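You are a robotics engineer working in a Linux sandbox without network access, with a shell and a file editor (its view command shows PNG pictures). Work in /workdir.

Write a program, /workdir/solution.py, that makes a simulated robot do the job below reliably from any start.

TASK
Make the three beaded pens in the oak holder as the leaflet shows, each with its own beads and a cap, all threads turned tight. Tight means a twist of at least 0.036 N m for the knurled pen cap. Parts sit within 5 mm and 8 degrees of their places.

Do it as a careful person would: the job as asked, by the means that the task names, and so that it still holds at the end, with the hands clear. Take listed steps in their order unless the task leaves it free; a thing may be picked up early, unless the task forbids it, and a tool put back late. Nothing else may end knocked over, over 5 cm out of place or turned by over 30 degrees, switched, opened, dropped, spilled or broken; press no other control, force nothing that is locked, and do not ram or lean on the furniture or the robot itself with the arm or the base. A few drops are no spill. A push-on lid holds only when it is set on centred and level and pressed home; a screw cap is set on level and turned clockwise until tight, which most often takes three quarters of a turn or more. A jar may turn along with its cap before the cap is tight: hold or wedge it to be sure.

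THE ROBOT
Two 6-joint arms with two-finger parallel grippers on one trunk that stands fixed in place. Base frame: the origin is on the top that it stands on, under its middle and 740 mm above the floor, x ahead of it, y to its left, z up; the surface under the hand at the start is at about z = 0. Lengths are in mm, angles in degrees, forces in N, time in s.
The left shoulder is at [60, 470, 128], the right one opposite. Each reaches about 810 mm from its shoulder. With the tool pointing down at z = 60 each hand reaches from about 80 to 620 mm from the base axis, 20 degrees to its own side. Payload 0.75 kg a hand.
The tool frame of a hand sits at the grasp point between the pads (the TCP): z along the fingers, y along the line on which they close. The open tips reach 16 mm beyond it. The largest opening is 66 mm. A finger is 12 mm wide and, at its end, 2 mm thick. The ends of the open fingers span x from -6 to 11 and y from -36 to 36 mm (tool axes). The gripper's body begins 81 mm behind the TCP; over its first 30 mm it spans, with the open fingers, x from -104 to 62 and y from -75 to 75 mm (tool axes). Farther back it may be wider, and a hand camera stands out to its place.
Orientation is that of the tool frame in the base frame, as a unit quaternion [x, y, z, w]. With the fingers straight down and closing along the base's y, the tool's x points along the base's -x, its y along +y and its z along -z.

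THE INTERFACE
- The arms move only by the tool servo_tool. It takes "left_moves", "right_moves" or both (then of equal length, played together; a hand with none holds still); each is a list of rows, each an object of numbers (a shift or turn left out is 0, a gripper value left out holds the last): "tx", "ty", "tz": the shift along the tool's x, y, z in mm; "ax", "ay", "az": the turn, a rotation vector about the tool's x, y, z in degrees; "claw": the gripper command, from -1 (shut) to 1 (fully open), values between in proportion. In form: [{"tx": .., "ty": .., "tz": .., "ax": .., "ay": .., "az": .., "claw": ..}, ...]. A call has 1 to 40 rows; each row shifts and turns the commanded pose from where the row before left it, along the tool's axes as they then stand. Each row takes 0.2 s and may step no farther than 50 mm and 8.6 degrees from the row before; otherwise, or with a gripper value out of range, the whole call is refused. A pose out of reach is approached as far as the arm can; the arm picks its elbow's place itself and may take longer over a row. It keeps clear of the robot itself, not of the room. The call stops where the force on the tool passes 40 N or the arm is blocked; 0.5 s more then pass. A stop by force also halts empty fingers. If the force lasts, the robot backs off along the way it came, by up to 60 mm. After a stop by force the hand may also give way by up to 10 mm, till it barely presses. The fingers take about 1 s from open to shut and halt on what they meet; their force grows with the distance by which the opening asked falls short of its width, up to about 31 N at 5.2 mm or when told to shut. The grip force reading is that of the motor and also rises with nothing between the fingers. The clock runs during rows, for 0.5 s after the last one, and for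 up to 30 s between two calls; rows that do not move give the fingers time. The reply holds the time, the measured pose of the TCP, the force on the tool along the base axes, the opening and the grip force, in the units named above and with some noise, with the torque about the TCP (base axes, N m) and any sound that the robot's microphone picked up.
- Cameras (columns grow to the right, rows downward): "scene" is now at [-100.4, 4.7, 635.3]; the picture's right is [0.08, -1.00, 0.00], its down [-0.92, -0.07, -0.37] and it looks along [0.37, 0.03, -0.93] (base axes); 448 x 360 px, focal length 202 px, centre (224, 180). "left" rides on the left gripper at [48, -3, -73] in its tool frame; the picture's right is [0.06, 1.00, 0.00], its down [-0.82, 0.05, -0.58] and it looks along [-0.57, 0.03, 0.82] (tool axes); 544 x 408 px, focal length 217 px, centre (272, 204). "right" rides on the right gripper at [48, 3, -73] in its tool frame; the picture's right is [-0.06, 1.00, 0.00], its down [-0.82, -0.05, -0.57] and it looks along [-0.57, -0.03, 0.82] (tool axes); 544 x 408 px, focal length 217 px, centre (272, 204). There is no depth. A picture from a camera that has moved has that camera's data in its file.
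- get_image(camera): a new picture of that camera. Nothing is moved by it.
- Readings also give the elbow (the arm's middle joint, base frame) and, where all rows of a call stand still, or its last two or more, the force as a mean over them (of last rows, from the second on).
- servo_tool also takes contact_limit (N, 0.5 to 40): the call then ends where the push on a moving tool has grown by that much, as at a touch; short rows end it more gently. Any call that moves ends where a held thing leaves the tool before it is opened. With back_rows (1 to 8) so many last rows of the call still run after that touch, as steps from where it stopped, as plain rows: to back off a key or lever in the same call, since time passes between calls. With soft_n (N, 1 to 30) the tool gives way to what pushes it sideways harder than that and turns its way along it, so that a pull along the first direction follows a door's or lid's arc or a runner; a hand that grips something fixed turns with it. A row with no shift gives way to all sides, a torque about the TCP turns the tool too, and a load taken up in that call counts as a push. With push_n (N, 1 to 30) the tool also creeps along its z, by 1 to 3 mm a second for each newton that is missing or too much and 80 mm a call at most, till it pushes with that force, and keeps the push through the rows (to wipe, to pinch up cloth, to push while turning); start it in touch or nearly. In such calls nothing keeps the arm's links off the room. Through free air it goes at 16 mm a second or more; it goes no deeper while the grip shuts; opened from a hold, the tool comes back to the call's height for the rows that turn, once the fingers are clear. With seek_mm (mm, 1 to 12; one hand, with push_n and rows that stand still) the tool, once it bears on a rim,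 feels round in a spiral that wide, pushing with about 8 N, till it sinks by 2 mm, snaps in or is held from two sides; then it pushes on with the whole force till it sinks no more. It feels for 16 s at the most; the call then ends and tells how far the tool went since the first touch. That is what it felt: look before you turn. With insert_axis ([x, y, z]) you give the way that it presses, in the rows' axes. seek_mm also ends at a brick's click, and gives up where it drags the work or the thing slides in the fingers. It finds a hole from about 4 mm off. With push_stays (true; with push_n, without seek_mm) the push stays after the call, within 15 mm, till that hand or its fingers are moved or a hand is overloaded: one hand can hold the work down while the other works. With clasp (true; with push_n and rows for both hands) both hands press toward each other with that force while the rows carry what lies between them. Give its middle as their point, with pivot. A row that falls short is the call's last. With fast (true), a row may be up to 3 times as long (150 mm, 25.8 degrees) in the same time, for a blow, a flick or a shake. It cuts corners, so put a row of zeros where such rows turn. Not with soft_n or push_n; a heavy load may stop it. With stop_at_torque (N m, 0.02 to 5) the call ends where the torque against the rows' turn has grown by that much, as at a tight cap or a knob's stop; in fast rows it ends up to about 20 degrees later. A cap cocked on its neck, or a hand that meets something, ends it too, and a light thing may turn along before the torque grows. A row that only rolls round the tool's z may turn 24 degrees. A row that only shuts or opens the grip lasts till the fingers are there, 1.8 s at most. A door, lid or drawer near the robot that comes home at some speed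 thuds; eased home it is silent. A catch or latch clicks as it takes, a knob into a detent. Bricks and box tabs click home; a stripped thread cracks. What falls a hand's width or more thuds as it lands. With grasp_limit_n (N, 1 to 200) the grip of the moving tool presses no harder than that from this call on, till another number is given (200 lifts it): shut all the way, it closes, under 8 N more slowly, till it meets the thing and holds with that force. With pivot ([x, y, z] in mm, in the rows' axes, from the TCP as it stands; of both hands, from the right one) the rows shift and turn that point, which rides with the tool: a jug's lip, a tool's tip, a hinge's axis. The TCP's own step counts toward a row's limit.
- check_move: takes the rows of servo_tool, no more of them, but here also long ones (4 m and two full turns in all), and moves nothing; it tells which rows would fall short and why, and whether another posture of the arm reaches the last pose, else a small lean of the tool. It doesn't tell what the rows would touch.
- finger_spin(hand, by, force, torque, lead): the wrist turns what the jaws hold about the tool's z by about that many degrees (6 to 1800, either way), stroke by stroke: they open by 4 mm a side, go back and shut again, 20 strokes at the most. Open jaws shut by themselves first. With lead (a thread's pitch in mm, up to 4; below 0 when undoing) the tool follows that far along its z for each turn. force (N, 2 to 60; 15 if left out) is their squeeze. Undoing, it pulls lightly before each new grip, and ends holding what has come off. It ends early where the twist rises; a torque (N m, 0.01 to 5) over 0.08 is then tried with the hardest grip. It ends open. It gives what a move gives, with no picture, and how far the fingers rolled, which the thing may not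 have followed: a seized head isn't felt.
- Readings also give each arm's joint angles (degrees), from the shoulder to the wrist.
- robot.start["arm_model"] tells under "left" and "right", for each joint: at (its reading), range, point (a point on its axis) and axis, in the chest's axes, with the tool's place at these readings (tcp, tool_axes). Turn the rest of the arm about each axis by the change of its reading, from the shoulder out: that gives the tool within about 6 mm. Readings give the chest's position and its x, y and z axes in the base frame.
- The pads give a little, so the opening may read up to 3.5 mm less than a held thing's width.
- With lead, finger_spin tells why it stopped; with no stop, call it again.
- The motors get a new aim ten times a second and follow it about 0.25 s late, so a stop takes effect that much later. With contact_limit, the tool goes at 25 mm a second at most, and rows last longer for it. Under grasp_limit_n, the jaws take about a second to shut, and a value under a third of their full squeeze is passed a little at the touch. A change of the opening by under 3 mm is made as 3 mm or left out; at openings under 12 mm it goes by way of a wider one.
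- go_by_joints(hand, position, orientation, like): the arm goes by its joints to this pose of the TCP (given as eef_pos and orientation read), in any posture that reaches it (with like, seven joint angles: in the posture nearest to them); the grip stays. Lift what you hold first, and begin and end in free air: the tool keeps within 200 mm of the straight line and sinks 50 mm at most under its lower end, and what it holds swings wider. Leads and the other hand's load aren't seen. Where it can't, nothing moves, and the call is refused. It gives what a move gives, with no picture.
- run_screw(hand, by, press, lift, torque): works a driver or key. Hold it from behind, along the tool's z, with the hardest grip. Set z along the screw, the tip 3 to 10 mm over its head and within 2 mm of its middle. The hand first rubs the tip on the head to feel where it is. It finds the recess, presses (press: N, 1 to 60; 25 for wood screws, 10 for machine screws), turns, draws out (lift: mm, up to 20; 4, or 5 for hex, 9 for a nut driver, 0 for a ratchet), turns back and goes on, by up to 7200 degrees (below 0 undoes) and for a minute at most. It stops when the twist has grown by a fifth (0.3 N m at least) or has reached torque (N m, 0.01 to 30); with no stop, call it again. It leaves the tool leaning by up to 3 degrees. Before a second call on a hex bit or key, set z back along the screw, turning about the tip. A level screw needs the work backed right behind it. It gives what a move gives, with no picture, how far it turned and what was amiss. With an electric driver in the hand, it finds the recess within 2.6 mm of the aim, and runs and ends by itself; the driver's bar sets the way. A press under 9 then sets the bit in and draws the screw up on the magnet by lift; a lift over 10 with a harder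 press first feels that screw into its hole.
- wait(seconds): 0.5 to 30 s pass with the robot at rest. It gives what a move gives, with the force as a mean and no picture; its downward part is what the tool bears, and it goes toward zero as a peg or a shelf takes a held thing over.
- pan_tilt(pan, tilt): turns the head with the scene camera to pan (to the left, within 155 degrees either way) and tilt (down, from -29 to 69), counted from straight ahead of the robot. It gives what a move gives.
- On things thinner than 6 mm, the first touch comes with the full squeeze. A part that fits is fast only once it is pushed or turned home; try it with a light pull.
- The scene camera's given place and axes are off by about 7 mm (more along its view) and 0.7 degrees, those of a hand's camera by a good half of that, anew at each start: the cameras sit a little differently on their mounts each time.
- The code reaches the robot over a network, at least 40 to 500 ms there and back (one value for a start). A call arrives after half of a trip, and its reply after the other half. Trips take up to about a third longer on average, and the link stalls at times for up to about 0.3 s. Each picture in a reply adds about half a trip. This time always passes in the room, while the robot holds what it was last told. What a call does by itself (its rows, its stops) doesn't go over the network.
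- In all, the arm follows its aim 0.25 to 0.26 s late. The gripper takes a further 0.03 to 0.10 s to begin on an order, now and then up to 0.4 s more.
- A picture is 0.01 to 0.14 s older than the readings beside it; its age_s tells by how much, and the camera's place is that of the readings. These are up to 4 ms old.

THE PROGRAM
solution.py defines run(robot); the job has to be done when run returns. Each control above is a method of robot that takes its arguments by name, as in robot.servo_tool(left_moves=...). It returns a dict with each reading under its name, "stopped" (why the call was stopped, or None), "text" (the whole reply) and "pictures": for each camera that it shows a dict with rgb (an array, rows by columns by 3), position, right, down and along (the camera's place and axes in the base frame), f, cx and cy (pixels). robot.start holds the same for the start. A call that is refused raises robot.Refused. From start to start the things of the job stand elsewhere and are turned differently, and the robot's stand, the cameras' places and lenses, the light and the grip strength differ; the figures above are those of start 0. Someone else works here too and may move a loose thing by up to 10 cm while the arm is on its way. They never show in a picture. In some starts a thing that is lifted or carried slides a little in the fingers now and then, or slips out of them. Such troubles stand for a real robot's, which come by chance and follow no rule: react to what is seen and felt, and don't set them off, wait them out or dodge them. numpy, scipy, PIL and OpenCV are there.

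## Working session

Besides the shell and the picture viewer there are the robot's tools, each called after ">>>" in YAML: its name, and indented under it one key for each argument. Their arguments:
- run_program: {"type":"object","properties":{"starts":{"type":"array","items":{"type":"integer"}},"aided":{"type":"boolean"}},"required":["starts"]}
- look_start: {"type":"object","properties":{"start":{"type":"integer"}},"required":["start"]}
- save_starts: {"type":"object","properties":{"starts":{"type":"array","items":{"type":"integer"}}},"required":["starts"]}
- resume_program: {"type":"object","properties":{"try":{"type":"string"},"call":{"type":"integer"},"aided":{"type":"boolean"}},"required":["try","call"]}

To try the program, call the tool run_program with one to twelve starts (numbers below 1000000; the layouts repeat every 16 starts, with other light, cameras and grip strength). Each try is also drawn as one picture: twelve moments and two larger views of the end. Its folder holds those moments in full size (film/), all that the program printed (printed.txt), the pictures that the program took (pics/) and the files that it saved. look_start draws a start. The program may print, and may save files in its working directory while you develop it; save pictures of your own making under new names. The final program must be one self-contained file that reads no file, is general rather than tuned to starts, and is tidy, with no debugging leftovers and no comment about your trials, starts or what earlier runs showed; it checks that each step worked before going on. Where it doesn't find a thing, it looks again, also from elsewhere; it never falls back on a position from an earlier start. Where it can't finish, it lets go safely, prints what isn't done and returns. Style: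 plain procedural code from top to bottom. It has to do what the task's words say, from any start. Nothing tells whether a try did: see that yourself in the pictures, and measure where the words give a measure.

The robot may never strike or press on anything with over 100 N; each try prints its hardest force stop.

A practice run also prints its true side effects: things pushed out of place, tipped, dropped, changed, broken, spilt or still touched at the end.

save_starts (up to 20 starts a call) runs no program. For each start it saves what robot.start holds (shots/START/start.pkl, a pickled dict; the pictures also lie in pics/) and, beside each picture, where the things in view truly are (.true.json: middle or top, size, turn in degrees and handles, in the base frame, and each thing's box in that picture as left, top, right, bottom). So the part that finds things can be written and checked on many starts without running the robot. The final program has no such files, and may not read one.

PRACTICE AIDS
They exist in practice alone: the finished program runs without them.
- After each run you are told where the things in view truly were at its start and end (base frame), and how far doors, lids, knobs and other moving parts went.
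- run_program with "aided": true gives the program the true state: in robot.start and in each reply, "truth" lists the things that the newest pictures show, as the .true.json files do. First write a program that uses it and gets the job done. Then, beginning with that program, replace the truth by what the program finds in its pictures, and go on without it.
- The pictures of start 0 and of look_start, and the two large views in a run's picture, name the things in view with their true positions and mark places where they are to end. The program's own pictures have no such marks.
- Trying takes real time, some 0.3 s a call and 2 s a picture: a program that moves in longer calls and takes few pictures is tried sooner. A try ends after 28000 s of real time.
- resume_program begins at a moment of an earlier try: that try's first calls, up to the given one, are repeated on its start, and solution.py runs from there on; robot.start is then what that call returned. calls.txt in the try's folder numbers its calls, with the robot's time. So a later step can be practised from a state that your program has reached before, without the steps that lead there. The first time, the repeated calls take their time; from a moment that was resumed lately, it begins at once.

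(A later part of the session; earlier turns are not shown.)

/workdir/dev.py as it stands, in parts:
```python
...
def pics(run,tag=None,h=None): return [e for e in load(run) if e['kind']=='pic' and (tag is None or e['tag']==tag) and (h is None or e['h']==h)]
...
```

```bash
cd /workdir; cat src/dev_log.py; cat exp_head.py; cat vis0.py
```

```text
import pickle
np.set_printoptions(precision=2, suppress=True, linewidth=220)
LOG = []
def out(*a):
    print('%6.1f' % STATE['reply']['time_s'], *a, file=open('out.txt', 'a'))
def log_move(hand, q):
    r = STATE['reply']
    LOG.append(dict(kind='move', h=hand, aim=q, r={k: v for k, v in r.items() if k not in ('pictures', 'truth')}))
    extra = [l for l in r['text'].split('\n') if not l.startswith(('time_s', 'left_', 'right_', 'chest', 'head')) and 'joints allow' not in l]
    if extra: out('   text:', ' | '.join(extra)[:400])
def log_pic(camera, reply, tag=''):
    LOG.append(dict(kind='pic', h=camera, pic=reply['pictures'][camera], truth=reply.get('truth'), tag=tag, r={k: v for k, v in STATE['reply'].items() if k not in ('pictures', 'truth')}))
    if reply.get('truth') is not None: STATE['truth'] = reply['truth']
def pic(camera, tag=''):
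    r = STATE['robot'].get_image(camera=camera); log_pic(camera, r, tag); return r
def truth(name):
    return [t for t in STATE.get('truth', []) if name in t['name']]
def tshow(name):
    return [(t['name'], t['centre'], t['yaw'], t['tilt']) for t in truth(name)]
def show(hand, tag=''):
    r = STATE['reply']; p, R = pose(hand)
    out(tag, hand, p, 'z', R[:, 2], 'F', r[hand + '_ft_force'], 'T', r[hand + '_torque'], 'op', r[hand + '_opening'], r[hand + '_grip_force'])
def save():
    pickle.dump(LOG, open('log.pkl', 'wb'))
def go(hand, place, axes, width=None, line=False, step=15, **kw):
    arm = STATE[hand]
    q = joints_for(hand, np.array(place, float), axes) + arm['lead']
    return follow(hand, straight(hand, arm['aim'], q, step) if line else by_joints(hand, arm['aim'], q), width, **kw)
def grip(hand, width, n=5, **kw):
    follow(hand, [STATE[hand]['aim']] * n, width, **kw)
def approach(hand, place, axes, tries=4, tol=.5):
    arm = STATE[hand]; place = np.array(place, float)
    q = joints_for(hand, place, axes)
    pre = joints_for(hand, place + 14 * UP, axes) + [1., 0, 0, 0, 0, 0]
    es = []
    for k in range(tries):
        a, b = pre + arm['lead'], q + arm['lead']
        follow(hand, straight(hand, arm['aim'], a, 20) + [a] + straight(hand, a, b, 6))
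        e = pose(hand)[0] - place; es.append(e)
        if norm(e[:2]) < tol and abs(e[2]) < 1: break
        arm['lead'] = arm['lead'] + (q - read_joints(hand) if k == 0 else q - joints_for(hand, place + e, axes))
    out('approach', *es, arm['lead'])
RUN_UP = np.array([1.5, -2, -1.5, 1.5, 1.5, 1.5])
SLACK = np.array([.2, -.55, -.35, .15, .15, .15])
def settle(hand, place, axes, tol=.45, tries=8):
    arm = STATE[hand]; place = np.array(place, float)
    q = joints_for(hand, place, axes); es = []
    aim = q + arm['lead']
    for k in range(tries):
        follow(hand, by_joints(hand, arm['aim'], aim + RUN_UP) + [aim + RUN_UP, aim + RUN_UP / 2, aim])
        e = pose(hand)[0] - place; es.append(e)
        if norm(e[:2]) < tol and abs(e[2]) < 1.2: break
        aim = aim + (q - joints_for(hand, place + e, axes)) * (1 if norm(e) > 1.5 else .5)
    arm['lead'] = aim - q
    out('settle', k + 1, es[0], es[-1])
def dip(hand, depth):
    arm = STATE[hand]
    q = arm['aim'] + SLACK * [1, 0, 1, 1, 1, 1]
    d = np.array([0, np.degrees(depth / norm((pose(hand)[0] - SHOULDER[hand])[:2])), 0, 0, 0, 0])
    n = int(abs(depth) / 3) + 1
    follow(hand, [q + d * (i + 1) / n for i in range(n)])
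def rebase(robot):
    for h in HANDS:
        p, R = read_pose(h)
        STATE['reply'] = robot.go_by_joints(hand=h, position=list(p + [0, 0, 20]), orientation=list(Rotation.from_matrix(R).as_quat()))
        STATE[h]['aim'] = inverse(h, p + [0, 0, 20], R); STATE[h]['lead'] = np.array([0, -.3, -.4, 0, 0, 0])
def cal0():
    STATE['left']['zero'] = np.array([0.49,-0.01,0.09,-1.35,-0.39,1.22]); STATE['right']['zero'] = np.array([-0.49,-0.21,0.63,1.12,-0.49,-0.52])
from kin import *
import cv2
from scipy.optimize import least_squares
from scipy import ndimage
def rv(v): return Rot.from_rotvec(v, degrees=True).as_matrix()
def project(cam, P):
    Q = (np.asarray(P, float) - cam['p']) @ cam['R']
    return Q[..., :2] / np.maximum(Q[..., 2:], 1) * cam['f'] + cam['c']
def mkcam(pic):
    R = np.array([pic['right'], pic['down'], pic['along']]).T
    return dict(p=np.array(pic['position'], float), R=Rot.from_matrix(R).as_matrix(), f=pic['f'], c=np.array([pic['cx'], pic['cy']]) - .5)
def white(rgb):
    g = rgb[::4, ::4].reshape(-1, 3).astype(np.float32); g = g[g.max(1) < 250]
    g = g[g.min(1) > np.percentile(g.min(1), 70)]
    w = np.median(g / g.mean(1, keepdims=True), 0)
    return w
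def sample(m, uv):
    uv = np.asarray(uv, np.float32)
    return ndimage.map_coordinates(m, [uv[..., 1], uv[..., 0]], order=1, mode='nearest')
def find_edges(m, uv, n, reach, least):
    """m falls along n"""
    t = np.arange(-reach - 1.5, reach + 1.6, .5)
    tang = n[:, ::-1] * [1, -1]
    prof = np.mean([sample(m, (uv + k * tang)[:, None] + t[None, :, None] * n[:, None]) for k in (-.7, 0, .7)], 0)
    g = prof[:, :-4] - prof[:, 4:]; t = t[2:-2]
    k = np.argmax(g[:, 1:-1] * np.exp(-.5 * (t[1:-1] / reach) ** 2), 1) + 1
    i = np.arange(len(k)); a, b, c = g[i, k - 1], g[i, k], g[i, k + 1]
    d = t[k] + .25 * np.clip((a - c) / np.minimum(a - 2 * b + c, -1e-6), -2, 2)
    return uv + d[:, None] * n, b > least
HD = dict(L=95., W=35., H=45., pitch=60., r=6.7, sx=80., s0=-31., s1=-25.)
def seg(a, b, inside, n):
    a, b = np.array(a, float), np.array(b, float)
    P = a + np.linspace(.06, .94, n)[:, None] * (b - a)
    return P, np.tile((b - a) / np.linalg.norm(b - a), (n, 1)), np.tile(np.array(inside, float), (n, 1))
def holder_edges(eye, D=HD):
    L, W, H = D['L'], D['W'], D['H']
    E = []
    corners = [(-L, -W), (L, -W), (L, W), (-L, W)]
    normals = [(0, -1), (1, 0), (0, 1), (-1, 0)]
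    seen = [np.dot(eye[:2] - np.array(c), n) > 0 for c, n in zip(corners, normals)]
    for k in range(4):
        a, b = corners[k], corners[(k + 1) % 4]
        z = 0 if seen[k] else H
        E.append(('wood',) + seg((*a, z), (*b, z), (0, 0, H / 2), 16 if k % 2 == 0 else 8))
        if seen[k] != seen[k - 1]: E.append(('wood',) + seg((*a, 0), (*a, H), (0, 0, H / 2), 5))
    mid = (0, (D['s0'] + D['s1']) / 2, H)
    for y in (D['s0'], D['s1']): E.append(('red',) + seg((-D['sx'], y, H), (D['sx'], y, H), mid, 12))
    for x in (-D['sx'], D['sx']): E.append(('red',) + seg((x, D['s0'] + 2, H), (x, D['s1'] - 2, H), mid, 2))
    a = np.arange(14) * np.pi / 7
    for k in (-1, 0, 1):
        c = np.array([k * D['pitch'], 0, H])
        E.append(('dark', c + D['r'] * np.c_[np.cos(a), np.sin(a), 0 * a], np.c_[-np.sin(a), np.cos(a), 0 * a], np.tile(c, (14, 1))))
    return np.concatenate([[e[0]] * len(e[1]) for e in E]), *[np.concatenate([e[k] for e in E]) for k in (1, 2, 3)]
def maps(im):
    R, G, B = im[..., 0], im[..., 1], im[..., 2]
    lvl = np.percentile(im[::4, ::4].mean(2), 85)
    return dict(wood=(R - B) / lvl / .35, red=(R - 2 * G + B) / lvl / .5, dark=-R / lvl / .4)
def fit_holder(cam, M, free, reaches=(16, 8, 4, 2, 2)):
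    """cam in the holder frame"""
    cam = dict(cam); c0 = dict(cam); x = np.zeros(6)
    def at(x): return dict(c0, p=c0['p'] + x[:3], R=rv(x[3:]) @ c0['R'])
    if reaches[0] > 10:
        best = None
        wood = np.where(free, np.clip(cv2.morphologyEx(M['wood'], cv2.MORPH_OPEN, np.ones((7, 7))), 0, .8) - .4, 0).astype(np.float32)
        box = np.array([(a, b, c) for a in (-95, 95) for b in (-35, 35) for c in (0, 45)])
        t = np.zeros(wood.shape, np.float32); cv2.fillConvexPoly(t, cv2.convexHull(project(cam, box).astype(np.int32)), 1)
        sc = cv2.matchTemplate(np.pad(wood, 50), t, cv2.TM_CCORR)
        sh = np.array(np.unravel_index(sc.argmax(), sc.shape))[::-1] - 50
        d = (np.array([0, 0, 30]) - cam['p']) @ cam['R'][:, 2]
        x[:3] = -cam['R'][:, :2] @ sh * d / cam['f']
    for reach in reaches:
        cam = at(x)
        kind, P, T, I = holder_edges(cam['p'])
        uv = project(cam, P); t = project(cam, P + T * .1) - uv
        n = t[:, ::-1] * [1, -1] / np.linalg.norm(t, axis=1, keepdims=True)
        n *= np.sign(((uv - project(cam, I)) * n).sum(1))[:, None]
        ok = (uv > 3).all(1) & (uv < np.array(free.shape[::-1]) - 4).all(1) & (sample(free.astype(np.float32), uv) > .99)
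        e = uv.copy()
        for k in M:
            i = kind == k
            e[i], good = find_edges(M[k], uv[i], n[i], reach, .15); ok[i] &= good
        if reach > 10: ok &= kind == 'wood'
        o = least_squares(lambda x: np.r_[((project(at(x), P[ok]) - e[ok]) * n[ok]).sum(1) / (reach / 6), x[:3] / 20, x[3:] / 5], x, loss='cauchy')
        x = o.x
    return at(x), dict(kind=kind[ok], P=P[ok], e=e[ok], n=n[ok], res=o.fun[:-6] * reach / 6)
```

```bash
cd /workdir; cat an3.py; cat an4.py; cat v.py dev.py tab.py mont.py; cat exp.py
```

```text
from vis0 import *
from dev import *
ALL=pickle.load(open('tmp/all.pkl','rb'))
TR={0:(284,-17,-175),14:(261,51,-45),11:(300,75,-58)}
def grav(q):
    a=np.radians([q[1]+11.3,q[1]+q[2],q[1]+q[2]+q[4]]); return np.sin(a)
for k in ALL:
    s,h=k
    if k==(14,'right'): continue
    D=[]
    for r,pic,c,obs in ALL[k]:
        p,R=np.array(r[h+'_eef_pos']),Rot.from_quat(r[h+'_orientation']).as_matrix()
        g=mkcam(pic)
        D.append([p,R,R.T@g['R'],g,obs,c])
    Rc=Rot.from_matrix([d[2] for d in D]).mean().as_matrix()
    A=np.concatenate([np.c_[d[1],np.eye(3)] for d in D]); b=np.concatenate([d[3]['p']-d[0] for d in D])
    x=np.linalg.lstsq(A,b,rcond=None)[0]; pc=x[:3]; cb=x[3:]
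    print(k,'pc',pc,'base off',cb,'sd',(A@x-b).reshape(-1,3).std(0),'rot sd',np.std([Rot.from_matrix(Rc.T@d[2]).as_rotvec(degrees=True) for d in D],0), np.round(Rc,4).tolist())
    for d in D:
        R=d[3]['R']@Rc.T; d[0]=ik(h,d[3]['p']-cb-R@pc,R); o=d[4]; o['ki']=(o['kind']=='red')+2*(o['kind']=='dark')
    Rh=Rz(TR[s][2]); ph=np.array([*TR[s][:2],0])
    def cam(x,d):
        q=d[0]; dq=x[:6].copy()
        g=grav(q); dq+=[0,x[16]*(g[0]*1+g[1]*.6+g[2]*.2),x[17]*(g[1]+g[2]*.3),0,x[18]*g[2],0]
        p,R=fk(h,q+dq); RH=Rh@Rz(x[12])
        return dict(d[3],p=RH.T@(p+R@(pc+x[6:9])-ph-[x[13],x[14],x[25]]),R=RH.T@R@rv(x[9:12])@Rc,f=217.1+x[15],c=d[3]['c']+x[22:24])
    def proj(x,d):
        c=cam(x,d); u=(project(c,d[4]['P'])-c['c'])/c['f']
        return u*(1+x[24]/100*(u**2).sum(1,keepdims=True))*c['f']+c['c']
    def res(y):
        x=np.zeros(26); x[idx]=y
        out=[((proj(x,d)-d[4]['e'])*d[4]['n']).sum(1)-x[19:22][d[4]['ki']] for i,d in enumerate(D)]
        return np.r_[np.concatenate(out),x[9:12]/.5,x[13:15]/.1]
    base=list(range(15))+[19,20,21]
    for idx in (base,base+[15],base+[15,16,17,18],base+[15,22,23,24],list(range(26))):
        o=least_squares(res,np.zeros(len(idx)),loss='soft_l1',f_scale=.3); x=np.zeros(26); x[idx]=o.x
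        print('  ',x[:6],x[6:9]+pc,x[9:12],'f',x[15:16],'g',x[16:19],'b',x[19:22],'c,k,z',x[22:],'res %.2f %.2f'%(np.median(np.abs(o.fun)),np.percentile(np.abs(o.fun),90)))
from vis0 import *
from dev import *
RC={'left':np.array([[.059,-.8168,-.5738],[.9983,.0484,.034],[0,-.575,.8182]]),'right':np.array([[-.059,-.8168,-.5738],[.9983,-.0484,-.034],[0,-.575,.8182]])}
RC={h:Rot.from_matrix(RC[h]).as_matrix() for h in RC}
def cam(h,p,r=(0,0,0)): return dict(p=np.array(p,float),R=rv(r)@RC[h],f=217.1,c=np.array([271.5,203.5]))
c=cam('left',[47.6,-2.9,-71.4],[.16,-.44,0])
def ray(x,y): u=np.array([544-x/1.5-.5,408-y/1.5-.5]); return c['R']@np.r_[(u-c['c'])/c['f'],1]
def tri(a,b):
    A=np.c_[ray(*a),-ray(*b)]; t=np.linalg.lstsq(A,[0,33-16.45,0],rcond=None)[0]; return c['p']+t[0]*ray(*a)-[0,33,0]
A=tri((299,333),(352,335)); B=tri((291,362),(347,365)); print(A,B)
def line(a,b,a2,b2):
    d=np.cross(np.cross(ray(*a),ray(*b)),np.cross(ray(*a2),ray(*b2))); return d/-d[2]
d1=line((299,333),(190,20),(352,335),(281,12)); d2=line((291,362),(30,262),(347,365),(99,266)); print(d1,d2)
d2=np.array([.15,.52,-1]); A=np.array([-1.1,0,15]); B=np.array([8.3,.5,16]); d1=np.array([-.373,.105,-1])
known={(0,'left'):([47.6,-2.9,-71.4],[.16,-.44,0]),(0,'right'):([46.57,4.01,-70.57],[-.13,.05,0]),(14,'left'):([47.05,-7.18,-80.22],[.05,-.1,0]),(11,'left'):([48.86,-1.43,-76.35],[-.12,-.08,0]),(11,'right'):([52.5,3.5,-82.17],[-.44,.16,0])}
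def model(g,o):
    A,B=g[:3],g[3:6]; d1=np.r_[g[6:8],-1]; d2=np.r_[g[8:10],-1]
    E=[seg(A+(B-A)*.1,B-(B-A)*.1,A+d2*10,6),seg(A+d1*1,A+d1*50,B+d2*20,25),seg(B+d2*2,B+d2*40,A+d1*20,25)]
    P,T,I=[np.concatenate([e[k] for e in E]) for k in range(3)]
    P=P+[0,o/2,0]; I=I+[0,o/2,0]; m=[1,-1,1]
    return np.r_[P,P*m],np.r_[T,T*m],np.r_[I,I*m]
D=[]
for (s,h) in known:
    E=pics(f'005_start{s}','cal',h)
    D.append(((s,h),66,np.percentile([e['pic']['rgb'].mean(2) for e in E],85,axis=0)))
    for e in pics(f'005_start{s}','claw',h)[1:4]: D.append(((s,h),e['r'][h+'_opening'],e['pic']['rgb'].mean(2)))
keys=list(known)
x=np.r_[A,B,d1[:2],d2[:2],np.zeros(6*len(keys)),0]
def cm(x,k): i=10+6*keys.index(k); return cam(k[1],known[k][0]+x[i:i+3],known[k][1]+x[i+3:i+6])
for reach in (6,4,2,2,2,2):
    O=[]
    for k,o,im in D:
        c=cm(x,k); P,T,I=model(x,o); uv=project(c,P); t=project(c,P+T*.1)-uv
        n=t[:,::-1]*[1,-1]/np.linalg.norm(t,axis=1,keepdims=True); n*=np.sign(((uv-project(c,I))*n).sum(1))[:,None]
        e,ok=find_edges(-im,uv,n,reach,30); ok&=(uv>3).all(1)&(uv<[540,404]).all(1); O.append((e,n,ok))
    def res(x): return np.concatenate([((project(cm(x,k),model(x,o)[0])-e)*n).sum(1)[ok]-0*x[-1] for (k,o,im),(e,n,ok) in zip(D,O)]+[x[10:-1]*np.tile([1,1,.5,3,3,.5],len(keys))])
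    o=least_squares(res,x,loss='soft_l1',f_scale=reach/8); x=o.x
    print(np.round(x[:10],3).tolist(),x[-1],np.median(np.abs(o.fun)),np.percentile(np.abs(o.fun),90))
print(x[10:-1].reshape(-1,6))
k,o,im=D[0]; im=cv2.cvtColor(cv2.resize(im.astype(np.uint8),None,fx=3,fy=3),8)
for p in project(cm(x,k),model(x,o)[0]): cv2.circle(im,tuple((p*3+1).round().astype(int)),2,(0,255,0),-1)
e=pics('005_start0','cal','left')[3]
mont([im[300:900,400:1200],cv2.resize(bgr(e)[60:180,180:340],None,fx=5,fy=5,interpolation=0)],'tmp/a.png',2,1,True)
import sys
from dev import *
import argparse
a=argparse.ArgumentParser(); a.add_argument('run'); a.add_argument('-t',nargs='*'); a.add_argument('-H'); a.add_argument('-c',type=int,default=3); a.add_argument('-s',type=float,default=1); a.add_argument('-k',type=int,nargs=4); a.add_argument('-i',type=int,nargs='*'); a.add_argument('-g',type=float,default=1.); a.add_argument('-n',type=int,nargs=2)
a=a.parse_args()
P=[(i,e) for i,e in enumerate(pics(a.run)) if (not a.t or any(e['tag'].startswith(t) for t in a.t)) and (not a.H or e['h']==a.H) and (not a.i or i in a.i)]
if a.n: P=P[a.n[0]:a.n[1]]
ims=[]
for i,e in P:
    im=bgr(e,a.g)
    if e['h']!='scene': im=im[::-1,::-1].copy()
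    if a.k: im=im[a.k[1]:a.k[3],a.k[0]:a.k[2]]
    im=cv2.resize(im,None,fx=a.s,fy=a.s,interpolation=cv2.INTER_CUBIC)
    cv2.putText(im,f"{i} {e['h'][0]} {e['tag']}",(2,12),0,.45,(0,255,255)); ims.append(im)
mont(ims,'tmp/m.png',a.c)
import pickle, cv2, numpy as np
from mont import mont
np.set_printoptions(precision=2,suppress=True,linewidth=220)
def load(run): return pickle.load(open(f'runs/{run}/log.pkl','rb'))
def pics(run,tag=None,h=None): return [e for e in load(run) if e['kind']=='pic' and (tag is None or e['tag']==tag) and (h is None or e['h']==h)]
def bgr(e,g=1.): return (255*(e['pic']['rgb']/255.)**g).astype(np.uint8)[...,::-1].copy()
import json,glob,numpy as np
def things(s):
    seen={}
    for f in sorted(glob.glob(f'shots/{s}/pics/*.true.json')):
        d=json.load(open(f))
        for t in (d if isinstance(d,list) else d.get('things',[])):
            seen[t['name']+str(t.get('centre'))]=t
    return list(seen.values())
if __name__=='__main__':
  for s in range(16):
    T=things(s)
    H=[t for t in T if 'holder' in t['name']][0]
    a=np.radians(H['yaw']); c=np.array(H['centre'][:2])
    holes=[c+k*60*np.array([np.cos(a),np.sin(a)]) for k in(-1,0,1)]
    print(s,'H',c,H['yaw'],'dL',[int(np.linalg.norm(p-[60,470])) for p in holes],'dR',[int(np.linalg.norm(p-[60,-470])) for p in holes],
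      'odd',[(t['name'].split()[0][:3]+t['name'].split()[1][:1],int(t['tilt'])) for t in T if 'bead' in t['name'] and t['tilt']!=0], 'caps',[(int(t['centre'][0]),int(t['centre'][1]),int(t['centre'][2]),int(t['tilt'])) for t in T if 'cap' in t['name']], len([t for t in T if t['name'].endswith('bead')]))
import sys, cv2, numpy as np
def mont(files, out, cols, scale=1.0, rot=False, crop=None, label=True):
    ims=[]
    for f in files:
        im=cv2.imread(f) if isinstance(f,str) else f
        if crop: im=im[crop[1]:crop[3],crop[0]:crop[2]]
        if rot: im=im[::-1,::-1].copy()
        if scale!=1: im=cv2.resize(im,None,fx=scale,fy=scale,interpolation=cv2.INTER_CUBIC)
        if label and isinstance(f,str): cv2.putText(im,'/'.join(f.split('/')[-3:]).replace('/pics','')[-34:],(2,12),0,0.45,(0,255,255),1)
        ims.append(im)
    h=max(i.shape[0] for i in ims); w=max(i.shape[1] for i in ims)
    rows=(len(ims)+cols-1)//cols
    M=np.zeros((rows*h,cols*w,3),np.uint8)
    for k,i in enumerate(ims):
        M[k//cols*h:k//cols*h+i.shape[0],k%cols*w:k%cols*w+i.shape[1]]=i
    cv2.imwrite(out,M)
if __name__=='__main__':
    import argparse
    a=argparse.ArgumentParser(); a.add_argument('files',nargs='+'); a.add_argument('-o',default='tmp/m.png'); a.add_argument('-c',type=int,default=3); a.add_argument('-s',type=float,default=1); a.add_argument('-r',action='store_true'); a.add_argument('-k',type=int,nargs=4)
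    a=a.parse_args(); mont(a.files,a.o,a.c,a.s,a.r,a.k)
def run(robot):
    begin(robot); cal0()
    h = 'left'
    def look(tag):
        r = pic('right', tag); out(tag, [t[1:] for t in tshow('cap') if t[1][2] > 100], [t[1:] for t in tshow('purple pen')], pose(h)[0], STATE['reply']['left_torque'][2], STATE['reply']['right_torque'][2], STATE['reply']['left_grip_force'], opening(h), 'lag %.2f' % (STATE[h]['aim'] - read_joints(h))[5])
    off = np.array([1.89, -1.17, 9.56])
    tip = np.array([223.7, -21.3, 143]); yaw = outward(h, tip); R = grip_axes(yaw)
    go(h, tip + 50 * UP, R)
    grid = [(0, 0), (0, 0)] + [tuple(r * rot_z(a)[:2, 0]) for r, n in ((1.5, 6), (3.2, 12)) for a in np.arange(n) * 360 / n]
    for g in grid:
        t = tip + [*g, 8 + 3] - R @ off
        settle(h, t, R); p0 = pose(h)[0]
        dip(h, 10); look('dip')
        if [t for t in tshow('cap') if 100 < t[1][2] < 149.5]: break
        dip(h, -18)
    follow(h, [read_joints(h) + STATE[h]['lead'] + SLACK])
    def stroke(b, step=8, **kw):
        a = STATE[h]['aim'].copy(); n = int(abs(b - a[5]) / step) + 1
        return follow(h, [np.r_[a[:5], s] for s in np.linspace(a[5], b, n + 1)[1:]], None, **kw)
    end = -150; left = 1080 - 25 - (read_joints(h)[5] - end)
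    stroke(end); look('first')
    while left > 0:
        grip(h, 26, 2); stroke(150, 23); grip(h, 0, 2)
        d = min(left, 300); stroke(150 - d); left -= d; look('coarse')
    for k in range(22):
        stroke(STATE[h]['aim'][5] - (5 if k < 12 else 8))
        T = [STATE['reply']['left_torque'][2]]; U = [STATE['reply']['right_torque'][2]]
        for j in range(3):
            follow(h, [STATE[h]['aim']]); T.append(STATE['reply']['left_torque'][2]); U.append(STATE['reply']['right_torque'][2])
        pic('right', 'fine')
        out([t[2] for t in tshow('cap') if t[1][2] > 100], [t[2] for t in tshow('purple pen')], [t[2] for t in tshow('holder')], pose(h)[0], np.array(T), np.array(U), opening(h), opening('right'), 'lag %.2f' % (STATE[h]['aim'][5] - STATE['reply']['left_joint angles'][6]))
    save()
```

View /workdir/start0/pics/000_scene.png

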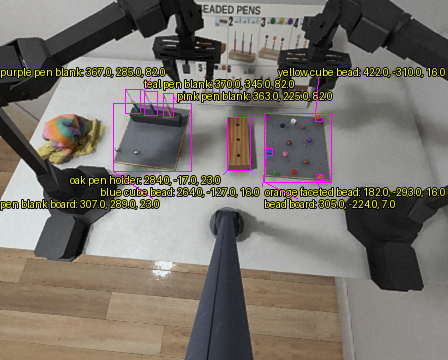

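```bash
cd /workdir; python mont.py $(for s in 0 1 2 3 4 5 6 7 8 9 10 11 12 13 14 15; do echo shots/$s/pics/000_scene.png; done) -c 4 -k 40 40 410 240 -s 1.25 -o tmp/a.png; python - <<'E'
from dev import *
for run in ['009_start0','010_start0','012_start0','013_start0']:
    try: print(run,[(i,e['h'][0],e['tag']) for i,e in enumerate(pics(run))])
    except Exception as ex: print(run,ex)
E
```

```text
009_start0 [(0, 'l', 'pen'), (1, 'l', 'lifted'), (2, 'l', 'over'), (3, 'r', 'side'), (4, 'l', 'in'), (5, 'l', 'after'), (6, 'l', 'pen'), (7, 'l', 'lifted'), (8, 'l', 'over'), (9, 'r', 'side'), (10, 'l', 'in'), (11, 'l', 'after'), (12, 'l', 'pen'), (13, 'l', 'lifted'), (14, 'l', 'over'), (15, 'r', 'side'), (16, 'l', 'in'), (17, 'l', 'after')]
010_start0 [(0, 'l', 'twist'), (1, 'l', 'twist'), (2, 'l', 'twist'), (3, 'r', 'hover'), (4, 'r', 'around'), (5, 'r', 'held'), (6, 'r', 'lifted'), (7, 'r', 'above'), (8, 'r', 'over'), (9, 'l', 'side'), (10, 'r', 'in'), (11, 'l', 'side'), (12, 'r', 'after'), (13, 'r', 'hover'), (14, 'r', 'around'), (15, 'r', 'held'), (16, 'r', 'lifted'), (17, 'r', 'above'), (18, 'r', 'over'), (19, 'l', 'side'), (20, 'r', 'in'), (21, 'l', 'side'), (22, 'r', 'after'), (23, 'r', 'hover'), (24, 'r', 'around'), (25, 'r', 'held'), (26, 'r', 'lifted'), (27, 'r', 'above'), (28, 'r', 'over'), (29, 'l', 'side'), (30, 'r', 'in'), (31, 'l', 'side'), (32, 'r', 'after')]
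012_start0 [(0, 'l', 'survey'), (1, 'l', 'survey'), (2, 's', ''), (3, 'r', 'side'), (4, 'r', 'side'), (5, 'l', 'cap'), (6, 'l', 'cap'), (7, 'l', 'cap'), (8, 'l', 'held'), (9, 'l', 'over'), (10, 'r', 'side'), (11, 'l', 'in'), (12, 'r', 'side'), (13, 'l', 'in'), (14, 'r', 'side')]
013_start0 [(0, 'l', 'survey'), (1, 'l', 'survey'), (2, 's', ''), (3, 'r', 'side'), (4, 'r', 'side'), (5, 'l', 'cap'), (6, 'l', 'cap'), (7, 'l', 'cap'), (8, 'l', 'cap'), (9, 'l', 'cap'), (10, 'l', 'held'), (11, 'l', 'over'), (12, 'r', 'side'), (13, 'l', 'in'), (14, 'r', 'side'), (15, 'l', 'in'), (16, 'r', 'side')]
```

View /workdir/tmp/a.png

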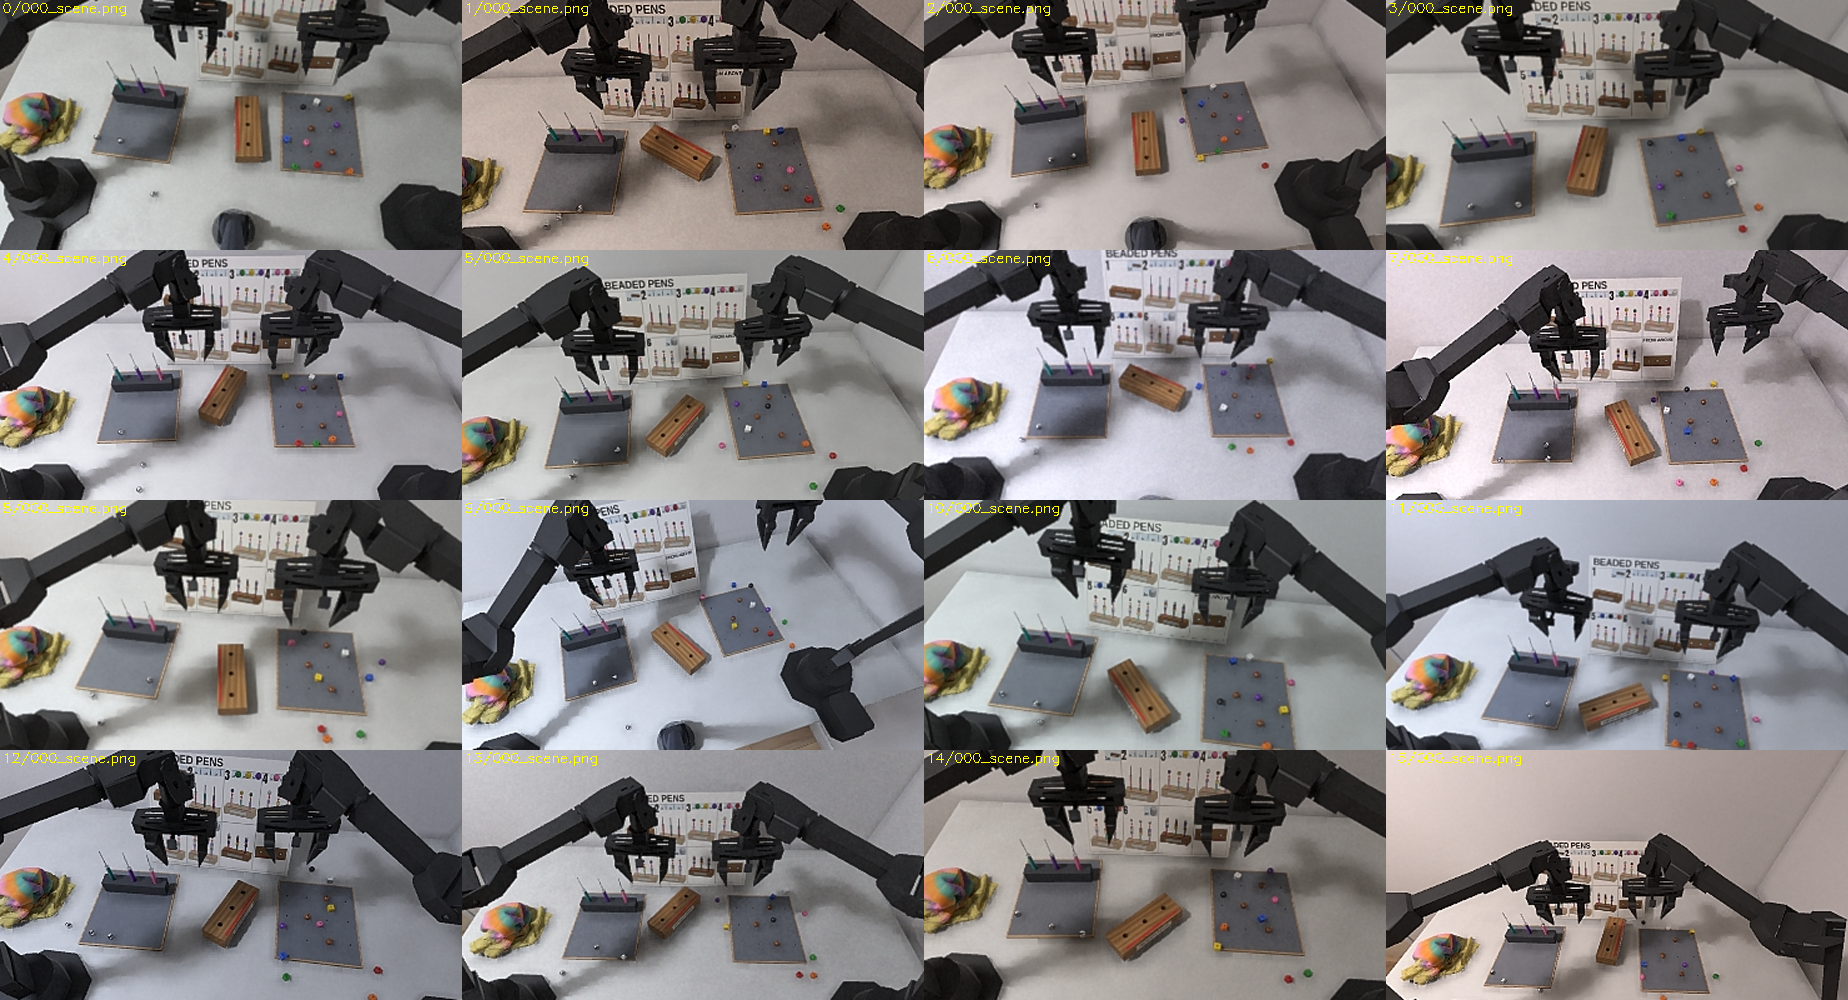

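```bash
cd /workdir; python v.py 010_start0 -i 3 4 5 8 9 10 14 18 19 -c 3; cp tmp/m.png tmp/a.png; python v.py 013_start0 -i 0 3 5 8 10 11 12 14 16 -c 3; python tab.py
```

```text
0 H [284. -17.] -175.0 dL [559, 536, 518] dR [538, 505, 476] odd [] caps [] 10
1 H [346.  15.] 55.0 dL [563, 537, 517] dR [503, 563, 622] odd [] caps [(197, 250, 16, 0), (177, 298, 7, 90)] 9
2 H [271. -31.] 178.0 dL [571, 543, 521] dR [514, 487, 466] odd [] caps [(254, 242, 16, 0), (258, 178, 16, 0)] 9
3 H [321.  45.] 169.0 dL [541, 498, 460] dR [596, 577, 563] odd [('redf', 180)] caps [(121, 339, 7, 90)] 11
4 H [380.  21.] 155.0 dL [604, 551, 500] dR [597, 586, 580] odd [('blar', 180)] caps [(255, 305, 16, 0)] 8
5 H [333. -11.] -41.0 dL [496, 553, 609] dR [547, 534, 526] odd [('yelc', 90), ('pinr', 180)] caps [(269, 157, 16, 0), (244, 265, 16, 0)] 9
6 H [370.  -7.] 61.0 dL [599, 568, 543] dR [497, 557, 617] odd [('redf', 90)] caps [(246, 306, 16, 0), (211, 348, 8, 0)] 7
7 H [314. -65.] -160.0 dL [600, 592, 589] dR [526, 478, 432] odd [('yelc', 90), ('redf', 90)] caps [(241, 156, 16, 0), (282, 164, 16, 0), (241, 281, 16, 0)] 8
8 H [283.  47.] -174.0 dL [503, 478, 459] dR [594, 563, 536] odd [('purr', 140), ('redf', 90), ('bluc', 90)] caps [(263, 260, 16, 0)] 11
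9 H [283. -85.] 26.0 dL [605, 598, 596] dR [396, 444, 495] odd [('bluc', 90)] caps [] 11
10 H [258.  94.] -139.0 dL [415, 424, 442] dR [650, 597, 546] odd [] caps [(215, 435, 16, 0)] 11
11 H [300.  75.] -58.0 dL [402, 462, 522] dR [631, 595, 563] odd [('pinr', 180)] caps [(284, 266, 16, 0)] 9
12 H [327.  53.] -23.0 dL [446, 495, 545] dR [586, 587, 594] odd [('whic', 90)] caps [(217, 356, 16, 0), (221, 409, 16, 0)] 10
13 H [383.  60.] -36.0 dL [464, 521, 579] dR [628, 620, 618] odd [('purr', 120), ('yelc', 90), ('pinr', 180)] caps [(250, 290, 16, 0)] 8
14 H [261.  51.] -45.0 dL [408, 464, 521] dR [585, 558, 536] odd [] caps [(247, 287, 16, 0), (231, 204, 16, 0), (279, 384, 16, 0)] 9
15 H [403.  31.] -10.0 dL [514, 557, 603] dR [584, 607, 634] odd [('blar', 180)] caps [(230, 375, 16, 0), (259, 423, 16, 0)] 9
```

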